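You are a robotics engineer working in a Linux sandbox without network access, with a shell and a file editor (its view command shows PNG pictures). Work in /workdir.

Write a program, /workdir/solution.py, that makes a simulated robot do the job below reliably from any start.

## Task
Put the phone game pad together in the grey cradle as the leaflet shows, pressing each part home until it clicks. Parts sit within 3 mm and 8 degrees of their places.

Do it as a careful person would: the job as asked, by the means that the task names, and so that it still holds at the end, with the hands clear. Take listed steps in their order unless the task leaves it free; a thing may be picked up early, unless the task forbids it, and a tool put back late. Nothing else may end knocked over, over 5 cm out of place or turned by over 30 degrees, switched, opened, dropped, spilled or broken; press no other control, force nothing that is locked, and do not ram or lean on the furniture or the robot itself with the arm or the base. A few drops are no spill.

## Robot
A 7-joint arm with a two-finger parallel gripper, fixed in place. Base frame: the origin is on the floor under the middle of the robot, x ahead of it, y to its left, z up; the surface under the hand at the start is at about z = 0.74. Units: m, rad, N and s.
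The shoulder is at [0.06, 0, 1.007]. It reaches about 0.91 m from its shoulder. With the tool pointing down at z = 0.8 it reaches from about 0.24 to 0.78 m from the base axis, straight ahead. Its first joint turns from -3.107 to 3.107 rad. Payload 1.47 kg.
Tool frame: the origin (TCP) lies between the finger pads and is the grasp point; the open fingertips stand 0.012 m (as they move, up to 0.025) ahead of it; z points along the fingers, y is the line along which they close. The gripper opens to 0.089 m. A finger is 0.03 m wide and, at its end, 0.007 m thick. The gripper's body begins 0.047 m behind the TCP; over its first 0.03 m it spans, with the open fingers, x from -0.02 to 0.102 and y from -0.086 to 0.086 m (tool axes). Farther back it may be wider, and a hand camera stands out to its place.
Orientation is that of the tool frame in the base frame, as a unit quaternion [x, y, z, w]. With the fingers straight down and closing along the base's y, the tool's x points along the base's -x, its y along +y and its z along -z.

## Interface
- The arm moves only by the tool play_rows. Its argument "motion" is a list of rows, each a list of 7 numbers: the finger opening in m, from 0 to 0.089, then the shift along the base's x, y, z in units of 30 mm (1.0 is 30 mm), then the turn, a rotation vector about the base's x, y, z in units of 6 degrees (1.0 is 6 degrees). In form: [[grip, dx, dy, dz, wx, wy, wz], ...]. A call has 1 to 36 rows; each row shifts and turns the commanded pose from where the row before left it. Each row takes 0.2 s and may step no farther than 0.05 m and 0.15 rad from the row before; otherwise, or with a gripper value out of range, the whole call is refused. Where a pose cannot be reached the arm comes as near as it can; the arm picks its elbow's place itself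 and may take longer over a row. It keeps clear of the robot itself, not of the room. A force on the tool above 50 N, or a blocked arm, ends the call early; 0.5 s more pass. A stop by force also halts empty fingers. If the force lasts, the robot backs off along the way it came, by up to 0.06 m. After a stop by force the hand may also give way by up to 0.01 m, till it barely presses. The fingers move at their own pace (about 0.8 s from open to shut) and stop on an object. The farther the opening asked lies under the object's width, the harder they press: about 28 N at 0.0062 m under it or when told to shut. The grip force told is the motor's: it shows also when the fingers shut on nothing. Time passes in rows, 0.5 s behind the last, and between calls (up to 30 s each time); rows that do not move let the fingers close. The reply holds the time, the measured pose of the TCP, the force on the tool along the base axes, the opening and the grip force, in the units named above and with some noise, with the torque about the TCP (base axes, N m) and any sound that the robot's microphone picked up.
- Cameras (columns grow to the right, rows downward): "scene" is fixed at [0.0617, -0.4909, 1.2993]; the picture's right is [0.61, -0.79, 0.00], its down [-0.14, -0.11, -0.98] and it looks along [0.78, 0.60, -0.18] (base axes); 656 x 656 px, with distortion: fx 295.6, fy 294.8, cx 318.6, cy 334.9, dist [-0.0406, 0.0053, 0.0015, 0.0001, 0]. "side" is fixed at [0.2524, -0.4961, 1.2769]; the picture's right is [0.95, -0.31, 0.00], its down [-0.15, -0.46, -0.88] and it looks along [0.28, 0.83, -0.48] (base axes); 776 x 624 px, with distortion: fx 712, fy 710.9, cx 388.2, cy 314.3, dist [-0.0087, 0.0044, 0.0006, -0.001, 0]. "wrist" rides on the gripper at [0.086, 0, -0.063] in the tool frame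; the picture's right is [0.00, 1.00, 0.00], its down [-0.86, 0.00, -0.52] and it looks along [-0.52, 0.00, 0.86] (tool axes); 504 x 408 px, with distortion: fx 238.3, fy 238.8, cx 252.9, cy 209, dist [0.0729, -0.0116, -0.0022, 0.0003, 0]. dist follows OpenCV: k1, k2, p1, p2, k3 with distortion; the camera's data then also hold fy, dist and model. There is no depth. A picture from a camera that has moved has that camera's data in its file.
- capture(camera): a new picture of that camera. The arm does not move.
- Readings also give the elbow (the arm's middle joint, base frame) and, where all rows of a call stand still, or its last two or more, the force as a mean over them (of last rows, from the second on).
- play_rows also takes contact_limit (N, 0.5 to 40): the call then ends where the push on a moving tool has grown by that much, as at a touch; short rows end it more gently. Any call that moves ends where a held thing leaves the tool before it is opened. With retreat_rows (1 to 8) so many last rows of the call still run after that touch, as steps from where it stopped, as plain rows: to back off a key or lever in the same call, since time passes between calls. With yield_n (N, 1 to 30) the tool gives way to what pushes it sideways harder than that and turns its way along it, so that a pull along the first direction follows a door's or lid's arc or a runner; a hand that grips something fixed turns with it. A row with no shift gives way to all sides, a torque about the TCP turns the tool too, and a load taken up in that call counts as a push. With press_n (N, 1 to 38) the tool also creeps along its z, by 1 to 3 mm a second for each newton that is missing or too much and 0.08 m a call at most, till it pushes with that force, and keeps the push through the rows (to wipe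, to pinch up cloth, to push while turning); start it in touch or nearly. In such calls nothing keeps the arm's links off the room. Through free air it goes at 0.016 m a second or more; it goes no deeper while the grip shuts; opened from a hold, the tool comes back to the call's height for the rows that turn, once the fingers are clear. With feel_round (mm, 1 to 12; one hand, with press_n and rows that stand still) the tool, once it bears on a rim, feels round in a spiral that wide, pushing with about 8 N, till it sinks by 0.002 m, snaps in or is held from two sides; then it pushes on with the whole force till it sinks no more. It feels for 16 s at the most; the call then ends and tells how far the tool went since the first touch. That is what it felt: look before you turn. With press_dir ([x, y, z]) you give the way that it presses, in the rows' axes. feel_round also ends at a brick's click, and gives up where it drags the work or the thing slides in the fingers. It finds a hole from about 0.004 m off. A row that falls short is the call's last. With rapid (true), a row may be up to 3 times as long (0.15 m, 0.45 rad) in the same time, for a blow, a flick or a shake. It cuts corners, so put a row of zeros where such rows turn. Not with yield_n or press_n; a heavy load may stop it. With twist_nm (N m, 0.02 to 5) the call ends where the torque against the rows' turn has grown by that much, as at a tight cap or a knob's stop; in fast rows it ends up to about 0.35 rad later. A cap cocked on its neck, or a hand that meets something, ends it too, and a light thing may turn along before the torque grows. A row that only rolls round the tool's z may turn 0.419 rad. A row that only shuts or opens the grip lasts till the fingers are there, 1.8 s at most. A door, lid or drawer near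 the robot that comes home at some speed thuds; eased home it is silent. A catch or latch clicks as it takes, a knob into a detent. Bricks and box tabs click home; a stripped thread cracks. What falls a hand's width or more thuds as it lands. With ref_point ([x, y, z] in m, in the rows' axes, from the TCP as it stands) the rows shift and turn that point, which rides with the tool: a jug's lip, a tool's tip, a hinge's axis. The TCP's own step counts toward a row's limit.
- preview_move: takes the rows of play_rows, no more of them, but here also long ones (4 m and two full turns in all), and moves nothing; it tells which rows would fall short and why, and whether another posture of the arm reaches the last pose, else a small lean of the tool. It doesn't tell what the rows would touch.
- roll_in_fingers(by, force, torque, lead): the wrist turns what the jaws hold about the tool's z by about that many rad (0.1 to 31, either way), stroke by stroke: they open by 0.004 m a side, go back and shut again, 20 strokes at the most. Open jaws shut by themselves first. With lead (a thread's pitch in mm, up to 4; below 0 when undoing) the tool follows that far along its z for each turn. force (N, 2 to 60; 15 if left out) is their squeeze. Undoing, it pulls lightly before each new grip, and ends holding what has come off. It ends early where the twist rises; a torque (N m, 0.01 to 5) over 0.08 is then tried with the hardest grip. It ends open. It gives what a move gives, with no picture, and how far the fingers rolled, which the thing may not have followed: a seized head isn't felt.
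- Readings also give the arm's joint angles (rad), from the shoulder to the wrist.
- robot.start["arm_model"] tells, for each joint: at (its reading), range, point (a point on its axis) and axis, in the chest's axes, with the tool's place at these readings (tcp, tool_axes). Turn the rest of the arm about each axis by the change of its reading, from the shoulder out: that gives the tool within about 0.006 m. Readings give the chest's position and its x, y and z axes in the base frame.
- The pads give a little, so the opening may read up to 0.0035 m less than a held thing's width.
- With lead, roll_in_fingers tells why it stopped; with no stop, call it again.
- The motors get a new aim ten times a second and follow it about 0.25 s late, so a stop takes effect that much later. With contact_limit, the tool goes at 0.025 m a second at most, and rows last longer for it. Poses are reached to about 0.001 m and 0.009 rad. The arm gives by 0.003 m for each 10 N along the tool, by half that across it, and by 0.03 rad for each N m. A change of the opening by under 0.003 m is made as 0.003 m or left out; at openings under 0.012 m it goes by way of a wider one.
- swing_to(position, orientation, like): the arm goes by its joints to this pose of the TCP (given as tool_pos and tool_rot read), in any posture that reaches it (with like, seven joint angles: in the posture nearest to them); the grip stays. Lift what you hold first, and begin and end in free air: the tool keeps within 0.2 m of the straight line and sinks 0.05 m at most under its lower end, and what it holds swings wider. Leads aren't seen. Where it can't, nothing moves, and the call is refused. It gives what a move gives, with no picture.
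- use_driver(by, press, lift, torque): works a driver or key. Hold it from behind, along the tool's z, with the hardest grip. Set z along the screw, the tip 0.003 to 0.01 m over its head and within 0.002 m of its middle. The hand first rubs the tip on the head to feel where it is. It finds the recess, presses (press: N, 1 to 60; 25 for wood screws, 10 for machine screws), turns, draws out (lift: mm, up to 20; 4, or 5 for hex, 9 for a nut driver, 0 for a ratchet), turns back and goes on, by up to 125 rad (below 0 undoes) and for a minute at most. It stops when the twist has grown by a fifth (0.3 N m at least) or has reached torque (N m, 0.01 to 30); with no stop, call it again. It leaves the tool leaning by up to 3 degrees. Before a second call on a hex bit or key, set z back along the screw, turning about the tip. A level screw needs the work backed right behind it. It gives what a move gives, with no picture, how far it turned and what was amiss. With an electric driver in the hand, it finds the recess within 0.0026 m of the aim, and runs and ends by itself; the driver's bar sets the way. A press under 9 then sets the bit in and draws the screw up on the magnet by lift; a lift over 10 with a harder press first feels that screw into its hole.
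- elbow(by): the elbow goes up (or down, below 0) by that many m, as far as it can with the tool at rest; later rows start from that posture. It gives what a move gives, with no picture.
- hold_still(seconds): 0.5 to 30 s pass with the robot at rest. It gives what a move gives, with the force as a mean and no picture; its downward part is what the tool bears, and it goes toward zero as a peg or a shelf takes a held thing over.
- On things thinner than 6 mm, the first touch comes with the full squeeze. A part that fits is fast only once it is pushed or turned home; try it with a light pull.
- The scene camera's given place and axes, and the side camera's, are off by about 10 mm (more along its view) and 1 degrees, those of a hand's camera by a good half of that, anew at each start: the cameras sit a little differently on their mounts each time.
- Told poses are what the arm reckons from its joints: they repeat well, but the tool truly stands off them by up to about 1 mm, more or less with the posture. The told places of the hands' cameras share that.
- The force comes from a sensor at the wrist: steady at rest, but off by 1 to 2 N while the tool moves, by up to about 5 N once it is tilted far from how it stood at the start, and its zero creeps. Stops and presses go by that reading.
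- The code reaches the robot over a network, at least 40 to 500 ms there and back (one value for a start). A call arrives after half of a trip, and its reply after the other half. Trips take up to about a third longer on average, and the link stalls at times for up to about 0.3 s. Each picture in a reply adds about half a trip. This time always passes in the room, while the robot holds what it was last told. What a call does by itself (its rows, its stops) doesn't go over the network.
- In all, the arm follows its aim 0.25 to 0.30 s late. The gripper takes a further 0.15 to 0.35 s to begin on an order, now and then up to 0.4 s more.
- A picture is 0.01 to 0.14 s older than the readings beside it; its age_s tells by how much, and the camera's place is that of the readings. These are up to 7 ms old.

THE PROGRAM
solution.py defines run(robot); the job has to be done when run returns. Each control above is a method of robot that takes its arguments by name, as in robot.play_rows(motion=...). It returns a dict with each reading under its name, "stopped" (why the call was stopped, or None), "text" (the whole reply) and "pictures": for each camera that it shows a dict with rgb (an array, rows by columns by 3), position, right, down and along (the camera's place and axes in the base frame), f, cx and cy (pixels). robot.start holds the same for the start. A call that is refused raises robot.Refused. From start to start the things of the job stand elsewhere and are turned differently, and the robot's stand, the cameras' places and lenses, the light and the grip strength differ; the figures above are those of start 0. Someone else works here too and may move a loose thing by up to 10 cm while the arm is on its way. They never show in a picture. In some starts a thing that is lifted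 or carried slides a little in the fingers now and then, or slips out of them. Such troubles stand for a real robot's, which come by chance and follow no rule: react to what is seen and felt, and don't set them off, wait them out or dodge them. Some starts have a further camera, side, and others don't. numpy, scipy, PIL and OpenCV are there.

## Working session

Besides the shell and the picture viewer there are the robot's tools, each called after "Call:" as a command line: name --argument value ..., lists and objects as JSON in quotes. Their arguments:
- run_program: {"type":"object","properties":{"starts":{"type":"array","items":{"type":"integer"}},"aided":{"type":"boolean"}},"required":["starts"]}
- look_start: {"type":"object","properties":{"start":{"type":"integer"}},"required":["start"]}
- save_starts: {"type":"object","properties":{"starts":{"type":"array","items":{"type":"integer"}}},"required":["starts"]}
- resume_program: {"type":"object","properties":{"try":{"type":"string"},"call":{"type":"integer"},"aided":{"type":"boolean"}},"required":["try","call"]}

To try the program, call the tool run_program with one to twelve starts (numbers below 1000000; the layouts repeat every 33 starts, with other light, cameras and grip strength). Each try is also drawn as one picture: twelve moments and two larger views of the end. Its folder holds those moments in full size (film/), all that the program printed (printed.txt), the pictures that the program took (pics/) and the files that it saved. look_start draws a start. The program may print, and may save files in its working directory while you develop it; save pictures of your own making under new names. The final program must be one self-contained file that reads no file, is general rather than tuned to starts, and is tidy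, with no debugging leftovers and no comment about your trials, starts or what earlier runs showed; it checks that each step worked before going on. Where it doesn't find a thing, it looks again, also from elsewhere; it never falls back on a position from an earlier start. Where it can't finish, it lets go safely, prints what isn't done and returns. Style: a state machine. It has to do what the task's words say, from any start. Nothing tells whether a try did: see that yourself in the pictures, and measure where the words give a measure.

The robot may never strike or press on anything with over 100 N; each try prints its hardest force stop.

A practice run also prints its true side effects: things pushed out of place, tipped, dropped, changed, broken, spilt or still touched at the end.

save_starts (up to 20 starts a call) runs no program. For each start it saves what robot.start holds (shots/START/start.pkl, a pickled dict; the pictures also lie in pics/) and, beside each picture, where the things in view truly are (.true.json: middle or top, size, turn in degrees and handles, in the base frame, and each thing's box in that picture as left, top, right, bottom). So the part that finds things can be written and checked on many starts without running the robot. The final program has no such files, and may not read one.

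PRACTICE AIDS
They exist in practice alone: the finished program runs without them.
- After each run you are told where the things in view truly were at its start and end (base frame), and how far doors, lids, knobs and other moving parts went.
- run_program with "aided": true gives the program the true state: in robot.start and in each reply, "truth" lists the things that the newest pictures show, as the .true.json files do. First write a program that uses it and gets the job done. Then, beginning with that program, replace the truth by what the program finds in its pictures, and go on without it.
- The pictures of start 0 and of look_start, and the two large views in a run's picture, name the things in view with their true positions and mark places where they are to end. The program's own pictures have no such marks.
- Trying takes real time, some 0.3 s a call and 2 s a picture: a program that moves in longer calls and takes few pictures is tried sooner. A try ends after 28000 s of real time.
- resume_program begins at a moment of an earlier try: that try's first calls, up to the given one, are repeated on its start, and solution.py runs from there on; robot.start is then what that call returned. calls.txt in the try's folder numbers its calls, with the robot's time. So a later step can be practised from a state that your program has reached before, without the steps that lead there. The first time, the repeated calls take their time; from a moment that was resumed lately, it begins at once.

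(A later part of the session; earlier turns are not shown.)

```bash
cd /workdir && ls && cat src/a_geometry.py src/b_parts.py
```

```text
ba.py
cam.py
dev.py
ds.py
exp
explore_head.py
g1.py
g2.py
g3.py
g4.py
geo.py
he19.npy
kin.py
load.py
mk.py
pics
runs
shots
solution.py
src
start0
v
"""Assembles the phone game pad in its cradle, in the order of the leaflet.

Every part has a small solid model. The hand camera is calibrated on the cradle, parts are
found by colour and placed by fitting their model's edges to the pictures, grasps are chosen
against a model of the bench, and a state machine picks, seats and checks one part at a time.
Models and seats are given in mm; everything else is in m, rad and N.
"""
import itertools
from collections import namedtuple
from enum import Enum, auto

import cv2
import numpy as np
from scipy.spatial.transform import Rotation

MM = 1e-3
DEG = np.pi / 180
UP = np.array([0.0, 0.0, 1.0])


# ---------------------------------------------------------------- poses (4 x 4 matrices)

def pose(position=(0, 0, 0), rotation=None):
    T = np.eye(4)
    T[:3, 3] = position
    if rotation is not None:
        T[:3, :3] = rotation
    return T


def shift(x=0.0, y=0.0, z=0.0):
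    return pose((x, y, z))


def turn(x=0.0, y=0.0, z=0.0):
    return pose(rotation=cv2.Rodrigues(np.array([x, y, z], float))[0])


def nudge(step):
    """The pose of a shift and a rotation vector."""
    return shift(*step[:3]) @ turn(*step[3:6])


def inverse(T):
    return pose(-T[:3, 3] @ T[:3, :3], T[:3, :3].T)


def apply(T, points):
    return np.asarray(points) @ T[:3, :3].T + T[:3, 3]


def rotation_between(A, B):
    """The rotation vector, in base axes, that turns pose A into pose B."""
    return Rotation.from_matrix(B[:3, :3] @ A[:3, :3].T).as_rotvec()


def distance(A, B):
    return float(np.linalg.norm(A[:3, 3] - B[:3, 3]))


def yaw_of(T):
    return float(np.arctan2(T[1, 0], T[0, 0]))


def tilt_of(T):
    return float(np.arccos(np.clip(T[2, 2], -1, 1)))


def wrap(angle, period=2 * np.pi):
    return (angle + period / 2) % period - period / 2


def unit(v):
    return v / np.maximum(np.linalg.norm(v, axis=-1, keepdims=True), 1e-12)


def solve(residuals, x, sigma, scale=0.5, rounds=4):
    """Robust least squares from x on, for parameters with the given prior spread round zero."""
    sigma = np.asarray(sigma, float)
    for _ in range(rounds):
        r, weight = residuals(x)
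        J = np.stack([(residuals(x + 1e-5 * e)[0] - r) / 1e-5 for e in np.eye(len(x))], 1)
        weight = weight / (1 + (r / scale) ** 2) / scale ** 2
        H = J.T @ (J * weight[:, None]) + np.diag(sigma ** -2.0)
        x = x - np.linalg.solve(H, J.T @ (r * weight) + x / sigma ** 2)
    return x


# ---------------------------------------------------------------- solid models

class Block:
    """An upright convex piece, in mm: a disc (size is one number) or a rounded box.

    It may taper to the size `top`. A `cut` block is taken out of the blocks listed before it.
    """

    def __init__(self, size, z, paint, at=(0, 0), corner=0, top=None, cut=False):
        self.paint, self.cut = paint, cut
        rims = [np.c_[self.outline(s, corner) + at, np.full(len(self.outline(s, corner)), h)] * MM
                for s, h in ((size, z[0]), (size if top is None else top, z[1]))]
        self.vertices = np.vstack(rims)
        sides = unit(np.cross(np.roll(rims[0], -1, 0) - rims[0], rims[1] - rims[0]))
        self.normals = np.vstack([sides, UP, -UP])
        self.offsets = np.r_[np.sum(sides * rims[0], 1), z[1] * MM, -z[0] * MM]

    @staticmethod
    def outline(size, corner):
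        if np.isscalar(size):
            a = np.arange(16) * np.pi / 8
            return np.c_[np.cos(a), np.sin(a)] * size * 0.506
        points = []
        for k, signs in enumerate([(1, 1), (-1, 1), (-1, -1), (1, -1)]):
            for a in (k + np.linspace(0, 1, 4 if corner else 1)) * np.pi / 2:
                points.append((np.array(size) / 2 - corner) * signs
                              + corner * np.array([np.cos(a), np.sin(a)]))
        return np.array(points)


class Solid:
    """A body made of blocks, with ray casting and the edges that a camera can see."""

    def __init__(self, *blocks, spacing=2.0):
        self.blocks = blocks
        self.vertices = np.vstack([b.vertices for b in blocks])
        self.normals = np.vstack([b.normals for b in blocks])
        self.offsets = np.concatenate([b.offsets for b in blocks])
        self.first = np.cumsum([0] + [len(b.offsets) for b in blocks])[:-1]
        self.filled = np.array([not b.cut for b in blocks])
        self.paints = np.array([b.paint for b in blocks] + [""])
        self.hull = np.vstack([b.vertices for b in blocks if not b.cut])
        self.low, self.high = self.hull.min(0), self.hull.max(0)
        self.centre = (self.low + self.high) / 2
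        self.radius = float(np.linalg.norm(self.hull - self.centre, axis=1).max())
        self.marks = self._mark_edges(spacing * MM)

    def _mark_edges(self, spacing):
        """Rows of (vertex, vertex, fraction, face, face); the faces flank an upright edge."""
        marks, base = [], 0
        for block, face in zip(self.blocks, self.first):
            n = len(block.vertices) // 2
            for rim in (0, n):
                ring = block.vertices[rim:rim + n]
                run = np.r_[0, np.cumsum(np.linalg.norm(np.roll(ring, -1, 0) - ring, axis=1))]
                count = max(8, round(run[-1] / spacing))
                for u in np.interp((np.arange(count) + 0.4) / count * run[-1], run, range(n + 1)):
                    marks.append((base + rim + int(u), base + rim + (int(u) + 1) % n, u % 1, 0, 0))
            count = round((block.vertices[n, 2] - block.vertices[0, 2]) / spacing)
            for k, step in itertools.product(range(n), range(count)):
                marks.append((base + k, base + n + k, (step + 0.5) / count,
                              face + k, face + (k - 1) % n))
            base += 2 * n
        marks = np.array(marks)
        points = self.mark_points(marks)[0]
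        around = np.array(list(itertools.product((-1, 1), repeat=3))) * 0.04 * MM
        return marks[np.any([self.contains(points + d) for d in around], 0)]

    def mark_points(self, marks):
        a, b = self.vertices[marks[:, 0].astype(int)], self.vertices[marks[:, 1].astype(int)]
        return a + (b - a) * marks[:, 2:3], unit(b - a)

    def _last_block(self, within):
        return within.shape[-1] - 1 - np.argmax(within[..., ::-1], -1)

    def contains(self, points):
        within = np.maximum.reduceat(points @ self.normals.T - self.offsets, self.first, 1) < 0
        return within.any(1) & self.filled[self._last_block(within)]

    def cast(self, eye, rays):
        """For each ray from the eye: the distance to the body (inf for a miss) and the block."""
        slope = (rays @ self.normals.T).astype(np.float32)
        slope[np.abs(slope) < 1e-9] = 1e-9
        t = (self.offsets - self.normals @ eye).astype(np.float32) / slope
        enter = np.maximum.reduceat(np.where(slope < 0, t, -np.inf), self.first, 1)
        leave = np.minimum.reduceat(np.where(slope > 0, t, np.inf), self.first, 1)
        hits = np.where(self.filled, enter, leave) + 5e-6
        within = (hits[:, :, None] > enter[:, None]) & (hits[:, :, None] < leave[:, None])
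        block = self._last_block(within)
        hits[~(within.any(2) & self.filled[block] & (enter < leave) & (hits > 0))] = np.inf
        rows, nearest = np.arange(len(rays)), hits.argmin(1)
        depth = hits[rows, nearest]
        return depth, np.where(np.isfinite(depth), block[rows, nearest], -1)

    def edges(self, eye, pixel):
        """The edge marks seen from the eye, with the paints either side and if that is a top."""
        facing = self.normals @ eye > self.offsets
        a, b = self.marks[:, 3].astype(int), self.marks[:, 4].astype(int)
        marks = self.marks[(a == b) | (facing[a] != facing[b])]
        points, tangents = self.mark_points(marks)
        ranges = np.linalg.norm(points - eye, axis=1)
        rays = unit(points - eye)
        seen = (self.cast(eye, rays)[0] > ranges - 0.4 * MM) \
            & (np.abs(np.sum(rays * tangents, 1)) < 0.95)
        marks, points, tangents, ranges, rays = (v[seen] for v in (marks, points, tangents, ranges, rays))
        across = unit(np.cross(rays, tangents))
        sides = []
        for sign in (-1, 1):
            beside = unit(rays + sign * pixel * across)
            depth, block = self.cast(eye, beside)
            reach = np.minimum(depth, 10.0)
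            level = np.abs(eye[2] + beside[:, 2] * reach - points[:, 2]) < 0.12 * MM
            sides.append((self.paints[block], level, reach - ranges))
        (paint_a, level_a, gap_a), (paint_b, level_b, gap_b) = sides
        differ = (paint_a != paint_b) | (level_a != level_b) | (np.abs(gap_a - gap_b) > 3 * MM)
        keep = differ & (np.minimum(np.abs(gap_a), np.abs(gap_b)) < 2.5 * MM)
        return Edges(marks[keep], points[keep], tangents[keep], across[keep],
                     np.stack([paint_a, paint_b], 1)[keep], np.stack([level_a, level_b], 1)[keep])


Edges = namedtuple("Edges", "marks points tangents across paints level")


# ---------------------------------------------------------------- the parts and their seats
# The pad frame lies on the bench under the middle of the cradle: x runs along the cradle
# and y toward its CLIP SIDE. Each model stands on z = 0 the way it sits in the pad.

def mirrored(x, y):
    return [(x, y), (-x, y)]


def corners(x, y):
    return mirrored(x, y) + mirrored(x, -y)


BUTTON_PLACES = {"orange": (46, 14), "teal": (66, 14), "white": (42, -8), "purple": (62, -8)}

# turns: how many ways round a part fits (0: any way); hold: the block that the fingers take
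Kind = namedtuple("Kind", "name solid turns hold")


def button(paint, width, height):
    solid = Solid(Block(width - 0.8, (0, 4), paint), Block(width, (4, height), paint), spacing=1.0)
    return Kind(paint + " button", solid, 0, solid.blocks[1])


def kind(name, turns, *blocks, spacing=1.2):
    return Kind(name, Solid(*blocks, spacing=spacing), turns, blocks[0])


CRADLE = kind(
    "cradle", 1,
    Block((196, 96), (0, 11.8), "grey", corner=6),
    Block((56, 11.2), (11.8, 11.9), "white", at=(0, 41)),
    *[Block(6.4, (11.8, 12.6), "steel", at=at) for at in corners(89.5, 39)],
    *[Block((20, 8), (11.8, 19.8), "grey", at=at) for at in corners(44, 33.4)],
    *[Block((8, 16), (11.8, 19.8), "grey", at=at) for at in mirrored(81.4, 0)],
    spacing=3)
HOLDER = kind(
    "clip holder", 2,
    Block((42, 19.2), (0, 13), "card", corner=2),
    Block((30.4, 7.4), (0, 13), "card", cut=True))
SHELL = kind(
    "shell", 1,
    Block((154, 58), (0, 11.5), "black", corner=12.5),
    Block((150, 53.5), (11.5, 13), "black", corner=10.5),
    Block((147, 50), (4.5, 13), "black", corner=8.5, cut=True),
    Block((50.8, 32.6), (2, 4.5), "black", cut=True),
    *[Block((14.8, 24.6), (2, 4.5), "black", at=at, cut=True) for at in mirrored(53, 0)],
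    *[Block(7, (4.5, 14.3), "black", at=at) for at in mirrored(38, 11) + mirrored(38, -13)],
    *[Block(4, (14.3, 17.5), "steel", at=at) for at in mirrored(38, 11)],
    *[Block(4, (17.5, 20), "steel", at=at, top=1.5) for at in mirrored(38, 11)],
    spacing=2)
MOTOR = kind(
    "motor", 2,
    Block((13.8, 23.8), (0, 10.6), "black", corner=1.5),
    Block((9, 12), (10.6, 10.7), "white"),
    *[Block((9, 3.3), (10.6, 10.7), "gold", at=(0, y)) for y in (-9, 9)])
CELL = kind(
    "cell", 2,
    Block((50, 32), (0, 6.8), "steel"),
    *[Block((6.4, 32), (6.8, 6.9), "gold", at=at) for at in mirrored(21.8, 0)],
    spacing=2)
BOARD = kind(
    "board", 1,
    Block((128, 42), (0, 1.5), "blue", corner=8),
    Block((10, 10), (1.5, 1.8), "black", at=(0, 12)),
    *[Block((20.7, 20.7), (1.5, 4.5), "white", at=at) for at in mirrored(21, -9)],
    *[Block((15.7, 15.7), (1.5, 4.5), "white", at=at, cut=True) for at in mirrored(21, -9)],
    *[Block(6.2, (1.5, 1.6), "gold", at=at)
      for at in ((-54, 4), (46, 13), (56, 11), (42, -8), (58, -8), (0, 2))],
    spacing=2)
STICK = kind(
    "stick module", 4,
    Block((14.8, 14.8), (0, 10), "white"),
    Block((11, 11), (10, 10.1), "green"),
    Block(4, (10, 16), "white"))
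COVER = kind(
    "cover", 1,
    Block((154, 58), (0, 17.5), "yellow", corner=12.4),
    *[Block(22.6, (0, 17.5), "yellow", at=at, cut=True) for at in mirrored(21, -9)],
    *[Block(10.4, (13, 17.5), "yellow", at=at, cut=True) for at in BUTTON_PLACES.values()],
    Block(9.4, (13, 17.5), "yellow", at=(0, 7), cut=True),
    Block((12.4, 12.4), (13, 17.5), "yellow", at=(-53.3, 1.8), cut=True),
    Block((22.6, 7), (13, 17.5), "yellow", at=(0, 21), cut=True),
    spacing=2)
KEY = kind(
    "steering key", 4,
    Block((23.8, 23.8), (5.6, 12.7), "black", corner=5),
    Block((11, 11), (0, 5.6), "black"),
    *[Block(4.5, (12.7, 12.8), "dot", at=at) for at in ((8, 0), (-8, 0), (0, 8), (0, -8))])
CAP = kind(
    "thumb cap", 0,
    Block(18.8, (14, 18), "black"),
    Block(10, (11.5, 14), "black", top=18.8),
    Block(10, (9, 11.5), "black"),
    Block(19.9, (2, 9), "black", top=10),
    Block(19.9, (0, 2), "black"))
CLIP = kind(
    "phone clip", 1,
    Block((29.8, 5.8), (5.2, 88), "black"),
    Block((22, 5.4), (0, 5.2), "black"),
    *[Block((28.6, 11.5), z, "orange", at=(0, -8.65)) for z in ((13.9, 18.3), (83.6, 88))],
    spacing=2)
RED_BUTTON = button("red", 8.8, 11)
BUTTONS = {paint: button(paint, 10, 11.6) for paint in BUTTON_PLACES}

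Step = namedtuple("Step", "kind seat")


def step(part, x, y, z):
    return Step(part, shift(x * MM, y * MM, z * MM))


STEPS = [
    step(SHELL, 0, 0, 12),
    step(MOTOR, -53, 0, 14), step(MOTOR, 53, 0, 14), step(CELL, 0, 0, 14),
    step(BOARD, 0, 0, 26.3),
    step(STICK, -21, -9, 27.8), step(STICK, 21, -9, 27.8),
    step(COVER, 0, 0, 24),
    step(RED_BUTTON, 0, 7, 37), step(KEY, -53.6, 2, 37),
    *[step(BUTTONS[paint], *at, 37) for paint, at in BUTTON_PLACES.items()],
    step(CAP, -21, -9, 39), step(CAP, 21, -9, 39),
    step(CLIP, 0, 21, 36),
]

WIDEST = 0.089


def fingertip(opening):
    """How far the fingertips stand ahead of the TCP; the linkage advances them as they close."""
    return np.sqrt(0.055 ** 2 - (opening / 2 - 0.009) ** 2) - 0.03004


def fingers(opening):
    """The two fingers in the tool frame."""
    tip, half = fingertip(opening) / MM, opening / 2 / MM
    return Solid(*[Block((width, outer - inner), (tip - back, tip - front), "hand",
                         at=(0, side * (half + (inner + outer) / 2)))
                   for side in (-1, 1)
                   for width, inner, outer, front, back in ((31, -0.3, 7.5, -0.4, 39),
                                                            (26, 7, 15, 8, 39),
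                                                            (38, 2, 50, 38, 75))],
                 spacing=50)
```

```bash
cd /workdir && cat src/c_vision.py src/d_arm.py
```

```text
# ---------------------------------------------------------------- pictures and model fitting

Matches = namedtuple("Matches", "points pixels normals weights expected")
Fit = namedtuple("Fit", "pose support")


class View:
    """A picture with its camera. `covers` are the (solid, pose) pairs that ride in front of it."""

    def __init__(self, picture, covers=()):
        self.rgb = np.asarray(picture["rgb"], np.float32)
        self.focus = np.array([picture["f"], picture.get("fy", picture["f"])])
        self.middle = np.array([picture["cx"], picture["cy"]])
        self.dist = np.array(picture.get("dist", np.zeros(5)), float)
        axes = np.array([picture[name] for name in ("right", "down", "along")], float).T
        self.pose = pose(picture["position"], Rotation.from_matrix(axes).as_matrix())
        self.covers = list(covers)

    @property
    def eye(self):
        return self.pose[:3, 3]

    def project(self, points, camera=None):
        local = apply(inverse(self.pose if camera is None else camera), points)
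        depth = np.maximum(local[..., 2], 1e-3)
        x, y = np.clip(local[..., 0] / depth, -1.6, 1.6), np.clip(local[..., 1] / depth, -1.6, 1.6)
        k1, k2, p1, p2, k3 = self.dist
        r2 = x * x + y * y
        gain = 1 + r2 * (k1 + r2 * (k2 + r2 * k3)) + 2 * (p1 * y + p2 * x)
        return np.stack([x * gain + p2 * r2, y * gain + p1 * r2], -1) * self.focus + self.middle

    def shows(self, pixels, border=3):
        size = np.array(self.rgb.shape[1::-1])
        return np.all((pixels > border) & (pixels < size - 1 - border), -1)

    def sample(self, image, points, outside):
        """The values that an image of this view has at a grid of points."""
        pixels = self.project(points)
        pixels[~self.shows(pixels, 0)] = -9
        return cv2.remap(image, pixels.astype(np.float32), None, cv2.INTER_LINEAR,
                         borderMode=cv2.BORDER_CONSTANT, borderValue=outside)

    def hides(self, points, covers=()):
        hidden = np.zeros(len(points), bool)
        for solid, T in self.covers + list(covers):
            eye = apply(inverse(T), self.eye)
            offsets = apply(inverse(T), points) - eye
            hidden |= solid.cast(eye, unit(offsets))[0] < np.linalg.norm(offsets, axis=1) - 0.5 * MM
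        return hidden

    def match(self, solid, T, reach, covers=()):
        """Looks for the solid's edges up to `reach` pixels from where pose T puts them."""
        edges = solid.edges(apply(inverse(T), self.eye), 0.8 / self.focus[0])
        points = apply(T, edges.points)
        pixels = self.project(points)
        across = edges.across @ T[:3, :3].T * 0.4 * MM
        seen = self.shows(pixels, reach + 3) \
            & ~self.hides(points + across, covers) & ~self.hides(points - across, covers)
        if not seen.any():
            return Matches(np.zeros((0, 3)), np.zeros((0, 2)), np.zeros((0, 2)), np.zeros(0), 0)
        local, pixels = edges.points[seen], pixels[seen]
        along = unit(self.project(apply(T, local + 0.1 * MM * edges.tangents[seen])) - pixels)
        normals = along[:, ::-1] * (-1, 1)
        offsets = np.arange(-reach - 1, reach + 1.1, 0.25)
        line = pixels[:, None] + offsets[:, None] * normals[:, None]
        profile = sum(cv2.remap(self.rgb, (line + k * along[:, None]).astype(np.float32), None,
                                cv2.INTER_CUBIC) for k in (-1, 0, 1)) / 3
        step = np.linalg.norm(profile[:, 6:] - profile[:, :-6], axis=2)
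        offsets = offsets[4:-4]
        peaks = (step[:, 1:-1] > step[:, :-2]) & (step[:, 1:-1] >= step[:, 2:])
        merit = peaks * step[:, 1:-1] * np.exp(-0.85 * (offsets / reach) ** 2)
        best = merit.argmax(1)
        before, top, after = (step[np.arange(len(best)), best + k] for k in range(3))
        offset = offsets[best] + 0.125 * (before - after) / np.minimum(before - 2 * top + after, -1e-6)
        found = merit.max(1) > 5
        return Matches(local[found], (pixels + offset[:, None] * normals)[found], normals[found],
                       np.minimum(1, top[found] / 30), len(local))

    def misfit(self, matches, T, camera=None):
        pixels = self.project(apply(T, matches.points), camera)
        return np.sum((pixels - matches.pixels) * matches.normals, 1)


def fit(solid, guess, views, sigma, frame=None, reaches=(3, 2, 1.5), covers=()):
    """Moves a solid onto its edges in the views; sigma is the freedom along and about `frame`."""
    frame = shift(*apply(guess, solid.centre)) if frame is None else frame
    local = inverse(frame) @ guess

    def residuals(x):
        T = frame @ nudge(x) @ local
        return (np.concatenate([view.misfit(m, T) for view, m in zip(views, matches)]),
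                np.concatenate([m.weights for m in matches]))

    x = np.zeros(6)
    for reach in reaches:
        matches = [view.match(solid, frame @ nudge(x) @ local, reach, covers) for view in views]
        x = solve(residuals, x, sigma)
    misfits, weights = residuals(x)
    support = np.sum(weights * (np.abs(misfits) < 0.8)) / max(1, sum(m.expected for m in matches))
    return Fit(frame @ nudge(x) @ local, float(support))


# ---------------------------------------------------------------- the cradle

BENCH_HEIGHT = 0.74

# How the cradle and what lies round it look: x range, y range, blueness, log brightness
CRADLE_SCENE = [
    ((-0.40, 0.37), (-0.16, 0.22), -0.6, 0.15),
    ((-0.32, 0.345), (-0.07, 0.21), 0.5, -0.6),
    ((-0.29, 0.315), (0.10, 0.195), -0.4, -0.2),
    ((-0.29, -0.12), (-0.058, 0.065), -0.4, 0.2),
    ((0.135, 0.31), (-0.058, 0.065), -0.4, 0.2),
    ((-0.098, 0.098), (-0.048, 0.048), 0.0, 0.0),
    ((-0.028, 0.028), (0.0355, 0.0465), -0.1, 0.7),
]


def grid(xs, ys, z=0.0):
    x, y = np.meshgrid(xs, ys)
    return np.stack([x, y, np.full_like(x, z)], -1)


def correlate_cradle(view, frames, span, window, cell):
    """The best match, within `span` of any of the frames, of a window of the cradle's scene."""
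    xs, ys = (np.arange(low, high, cell) for low, high in window)
    template = np.zeros((len(ys), len(xs), 2), np.float32)
    for (x0, x1), (y0, y1), *tones in CRADLE_SCENE:
        template[np.ix_((ys >= y0) & (ys < y1), (xs >= x0) & (xs < x1))] = tones
    logs = np.log(cv2.GaussianBlur(view.rgb, None, 0.8) + 8)
    tones = np.dstack([logs[..., 2] - logs[..., 0], logs.mean(2)])
    steps = round(span / cell)
    ground = grid(*[axis[0] + cell * np.arange(-steps, len(axis) + steps) for axis in (xs, ys)], 0.011)
    best = Fit(None, -1.0)
    for frame in frames:
        flat = view.sample(tones, apply(frame, ground), np.median(tones, (0, 1)).tolist())
        flat += (np.indices(flat.shape).sum(0) % 2).astype(np.float32) * 0.02
        _, score, _, place = cv2.minMaxLoc(cv2.matchTemplate(flat, template, cv2.TM_CCOEFF_NORMED))
        if score > best.support:
            best = Fit(frame @ shift(*(np.array(place) - steps) * cell), score)
    return best


def spot_cradle(view):
    """A rough pose of the cradle from a distant view."""
    frames = [shift(0.2, 0, BENCH_HEIGHT) @ turn(z=yaw * DEG) for yaw in range(0, 360, 5)]
    return correlate_cradle(view, frames, 0.8, CRADLE_SCENE[0][:2], 6 * MM)


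def fit_cradle(view, guess, span, spread):
    """The pose of the cradle as one close view has it, within a span and a spread of yaw."""
    frames = [guess @ turn(z=yaw) for yaw in np.arange(-spread, spread + 0.01, 1.5 * DEG)]
    near = correlate_cradle(view, frames, span, ((-0.115, 0.115), (-0.062, 0.07)), 1 * MM).pose
    return fit(CRADLE.solid, near, [view], [4 * MM] * 3 + [0.01, 0.01, 0.02], reaches=(5, 4, 3, 2, 1.5))


def calibrate(views, seen):
    """The correction of the hand camera's mount and the pad frame that explain all views.

    `seen` holds the pose of the cradle that each view gives by itself.
    """
    start = shift(*np.median([T[:2, 3] for T in seen], 0), BENCH_HEIGHT) @ turn(z=yaw_of(seen[0]))
    matches = [view.match(CRADLE.solid, T, 1.5) for view, T in zip(views, seen)]

    def residuals(x):
        pad, mount = start @ nudge(x[:6]), nudge(x[6:12])
        slips = x[12:].reshape(-1, 3)
        return (np.concatenate([view.misfit(m, pad, shift(*slip) @ view.pose @ mount)
                                for view, m, slip in zip(views, matches, slips)]),
                np.concatenate([m.weights for m in matches]))

    sigma = [0.01, 0.01, 1 * MM, 0.002, 0.002, 0.05] + [0.01] * 3 + [0.02] * 3 + [0.03 * MM] * 3 * len(views)
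    x = np.zeros(len(sigma))
    for scale in (10, 2, 0.5):
        x = solve(residuals, x, sigma, scale)
    return nudge(x[6:12]), start @ nudge(x[:6]), float(np.median(np.abs(residuals(x)[0])))


# ---------------------------------------------------------------- the arm

POINTING_DOWN = turn(y=np.pi)
CAMERA_IN_TOOL = shift(0.0863, 0, -0.0637) @ turn(y=-0.5433) @ turn(z=np.pi / 2)


def hand_down(yaw, lean=0.0):
    """The tool pointing down with its camera looking along `yaw`, leaning that way by `lean`."""
    return turn(z=yaw) @ turn(y=-lean) @ POINTING_DOWN


class Kinematics:
    """The arm's model, for many postures at a time."""

    def __init__(self, start):
        model = start["arm_model"]
        chest = pose(start["chest position"], np.array(start["chest axes"]).T)
        self.rest, self.limits = np.array(model["at"]), np.array(model["range"])
        self.points = apply(chest, model["point"])
        self.axes = unit(np.array(model["axis"]) @ chest[:3, :3].T)
        self.crosses = [np.cross(np.eye(3), axis) for axis in self.axes]
        axes = Rotation.from_matrix(np.array(model["tool_axes"]).T).as_matrix()
        self.tool = chest @ pose(model["tcp"], axes)
        self.shoulder = self.points[1]

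    def forward(self, joints):
        """Tool poses, and a point and the direction of each joint's axis."""
        T = np.tile(np.eye(4), (len(joints), 1, 1))
        points, axes = [], []
        for angle, point, axis, K in zip((joints - self.rest).T, self.points, self.axes, self.crosses):
            points.append(T[:, :3, :3] @ point + T[:, :3, 3])
            axes.append(T[:, :3, :3] @ axis)
            link = np.tile(np.eye(4), (len(joints), 1, 1))
            link[:, :3, :3] += np.sin(angle)[:, None, None] * K + (1 - np.cos(angle))[:, None, None] * (K @ K)
            link[:, :3, 3] = point - link[:, :3, :3] @ point
            T = T @ link
        return T @ self.tool, np.stack(points, 1), np.stack(axes, 1)

    def postures(self, targets):
        """Elbow-up joint angles for each tool pose, and whether they reach it with some room."""
        wrists = np.array([[0, 1.2, 0], [0, -0.7, 0], [1.4, 0.6, -1.4], [-1.4, 0.6, 1.4],
                           [2.6, 0.6, -2.6], [-2.6, 0.6, 2.6]])
        count = len(targets)
        targets = np.repeat(np.array(targets), len(wrists), 0)
        flanges = targets[:, :3, 3] - 0.25 * targets[:, :3, 2] - self.shoulder
        joints = np.c_[np.tile([0, 0.5, 0, 1.8], (len(targets), 1)), np.tile(wrists, (count, 1))]
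        joints[:, 0] = np.arctan2(flanges[:, 1], flanges[:, 0])
        joints[:, 6] += np.pi + joints[:, 0] - np.arctan2(-targets[:, 0, 1], targets[:, 1, 1])
        lowest, highest = self.limits[:6, 0] + 0.08, self.limits[:6, 1] - 0.08
        lowest[3] = 0.65
        for _ in range(40):
            tools, points, axes = self.forward(joints)
            turns = Rotation.from_matrix(targets[:, :3, :3] @ tools[:, :3, :3].transpose(0, 2, 1))
            error = np.c_[targets[:, :3, 3] - tools[:, :3, 3], 0.3 * turns.as_rotvec()]
            Jt = np.concatenate([np.cross(axes, tools[:, None, :3, 3] - points), 0.3 * axes], 2)
            J = Jt.transpose(0, 2, 1)
            upright = -0.3 * joints[..., None] * (np.arange(7) == 2)[:, None]
            gain = np.linalg.solve(J @ Jt + 2e-5 * np.eye(6), error[..., None] - J @ upright)
            change = (upright + Jt @ gain)[..., 0]
            joints += change * 0.3 / np.maximum(np.abs(change).max(1, keepdims=True), 0.3)
            joints[:, :6] = np.clip(joints[:, :6], lowest, highest)
        joints[:, 6] = wrap(joints[:, 6])
        reached = (np.linalg.norm(error, axis=1) < 0.5 * MM) & (np.abs(joints[:, 2]) < 0.8) \
            & (np.abs(joints[:, 6]) < self.limits[6, 1] - 0.12) & (points[:, 5, 2] > BENCH_HEIGHT + 0.1)
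        strain = 3 * np.abs(joints[:, 2]) + 0.3 * np.abs(joints[:, 4]) + 100 * ~reached
        best = strain.reshape(count, -1).argmin(1) + len(wrists) * np.arange(count)
        return joints[best], reached[best]


class Arm:
    """The robot's controls in terms of poses.

    `aim` is the commanded pose, from which rows count; `tool` is the measured one.
    """

    def __init__(self, robot):
        self.robot = robot
        self.reading = robot.start
        self.kinematics = Kinematics(robot.start)
        self.aim = self.tool
        self.grip = WIDEST
        self.mount = np.eye(4)
        self.sounds = []

    @property
    def tool(self):
        return pose(self.reading["tool_pos"], Rotation.from_quat(self.reading["tool_rot"]).as_matrix())

    @property
    def joints(self):
        return np.array(self.reading["joint angles"])

    @property
    def opening(self):
        return self.reading["opening"]

    def note(self, reading):
        self.reading = reading
        self.sounds += [reading["heard"]] if reading.get("heard") else []
        return reading["stopped"]

    def row(self, offset=np.zeros(3), rotation=np.zeros(3)):
        return [float(v) for v in (self.grip, *offset / 0.03, *rotation / (6 * DEG))]

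    def move(self, *targets, stride=0.045, rest=0, **options):
        """Goes through the poses in straight lines and tells why it was stopped, if it was."""
        rows = []
        for target in targets:
            offset, rotation = target[:3, 3] - self.aim[:3, 3], rotation_between(self.aim, target)
            count = int(max(np.linalg.norm(offset) / stride, np.linalg.norm(rotation) / 0.145)) + 1
            rows += [self.row(offset / count, rotation / count)] * count
            self.aim = target
        rows += [self.row()] * rest
        for first in range(0, len(rows), 36):
            if self.note(self.robot.play_rows(motion=rows[first:first + 36], **options)):
                break
        if self.reading["stopped"] or distance(self.aim, self.tool) > 1.5 * MM:
            self.aim = self.tool
        return self.reading["stopped"]

    def swing(self, target, joints):
        self.note(self.robot.swing_to(
            position=target[:3, 3].tolist(), like=joints.tolist(),
            orientation=Rotation.from_matrix(target[:3, :3]).as_quat().tolist()))
        self.aim = self.tool if self.reading["stopped"] else target

    def press(self, force, rows=5, **options):
        self.note(self.robot.play_rows(motion=[self.row()] * rows, press_n=force,
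                                       press_dir=[0, 0, -1], **options))
        self.aim = self.tool

        self.grip = float(np.clip(opening, 0, WIDEST))
        self.note(self.robot.play_rows(motion=[self.row()]))

    def look(self):
        """A picture of the hand camera, placed by the tool's reading and the calibrated mount."""
        view = View(self.robot.capture(camera="wrist")["pictures"]["wrist"])
        view.tool = pose(self.tool[:3, 3], view.pose[:3, :3] @ CAMERA_IN_TOOL[:3, :3].T)
        view.pose = view.tool @ CAMERA_IN_TOOL @ self.mount
        view.covers = [(fingers(self.opening), view.tool)]
        return view
```

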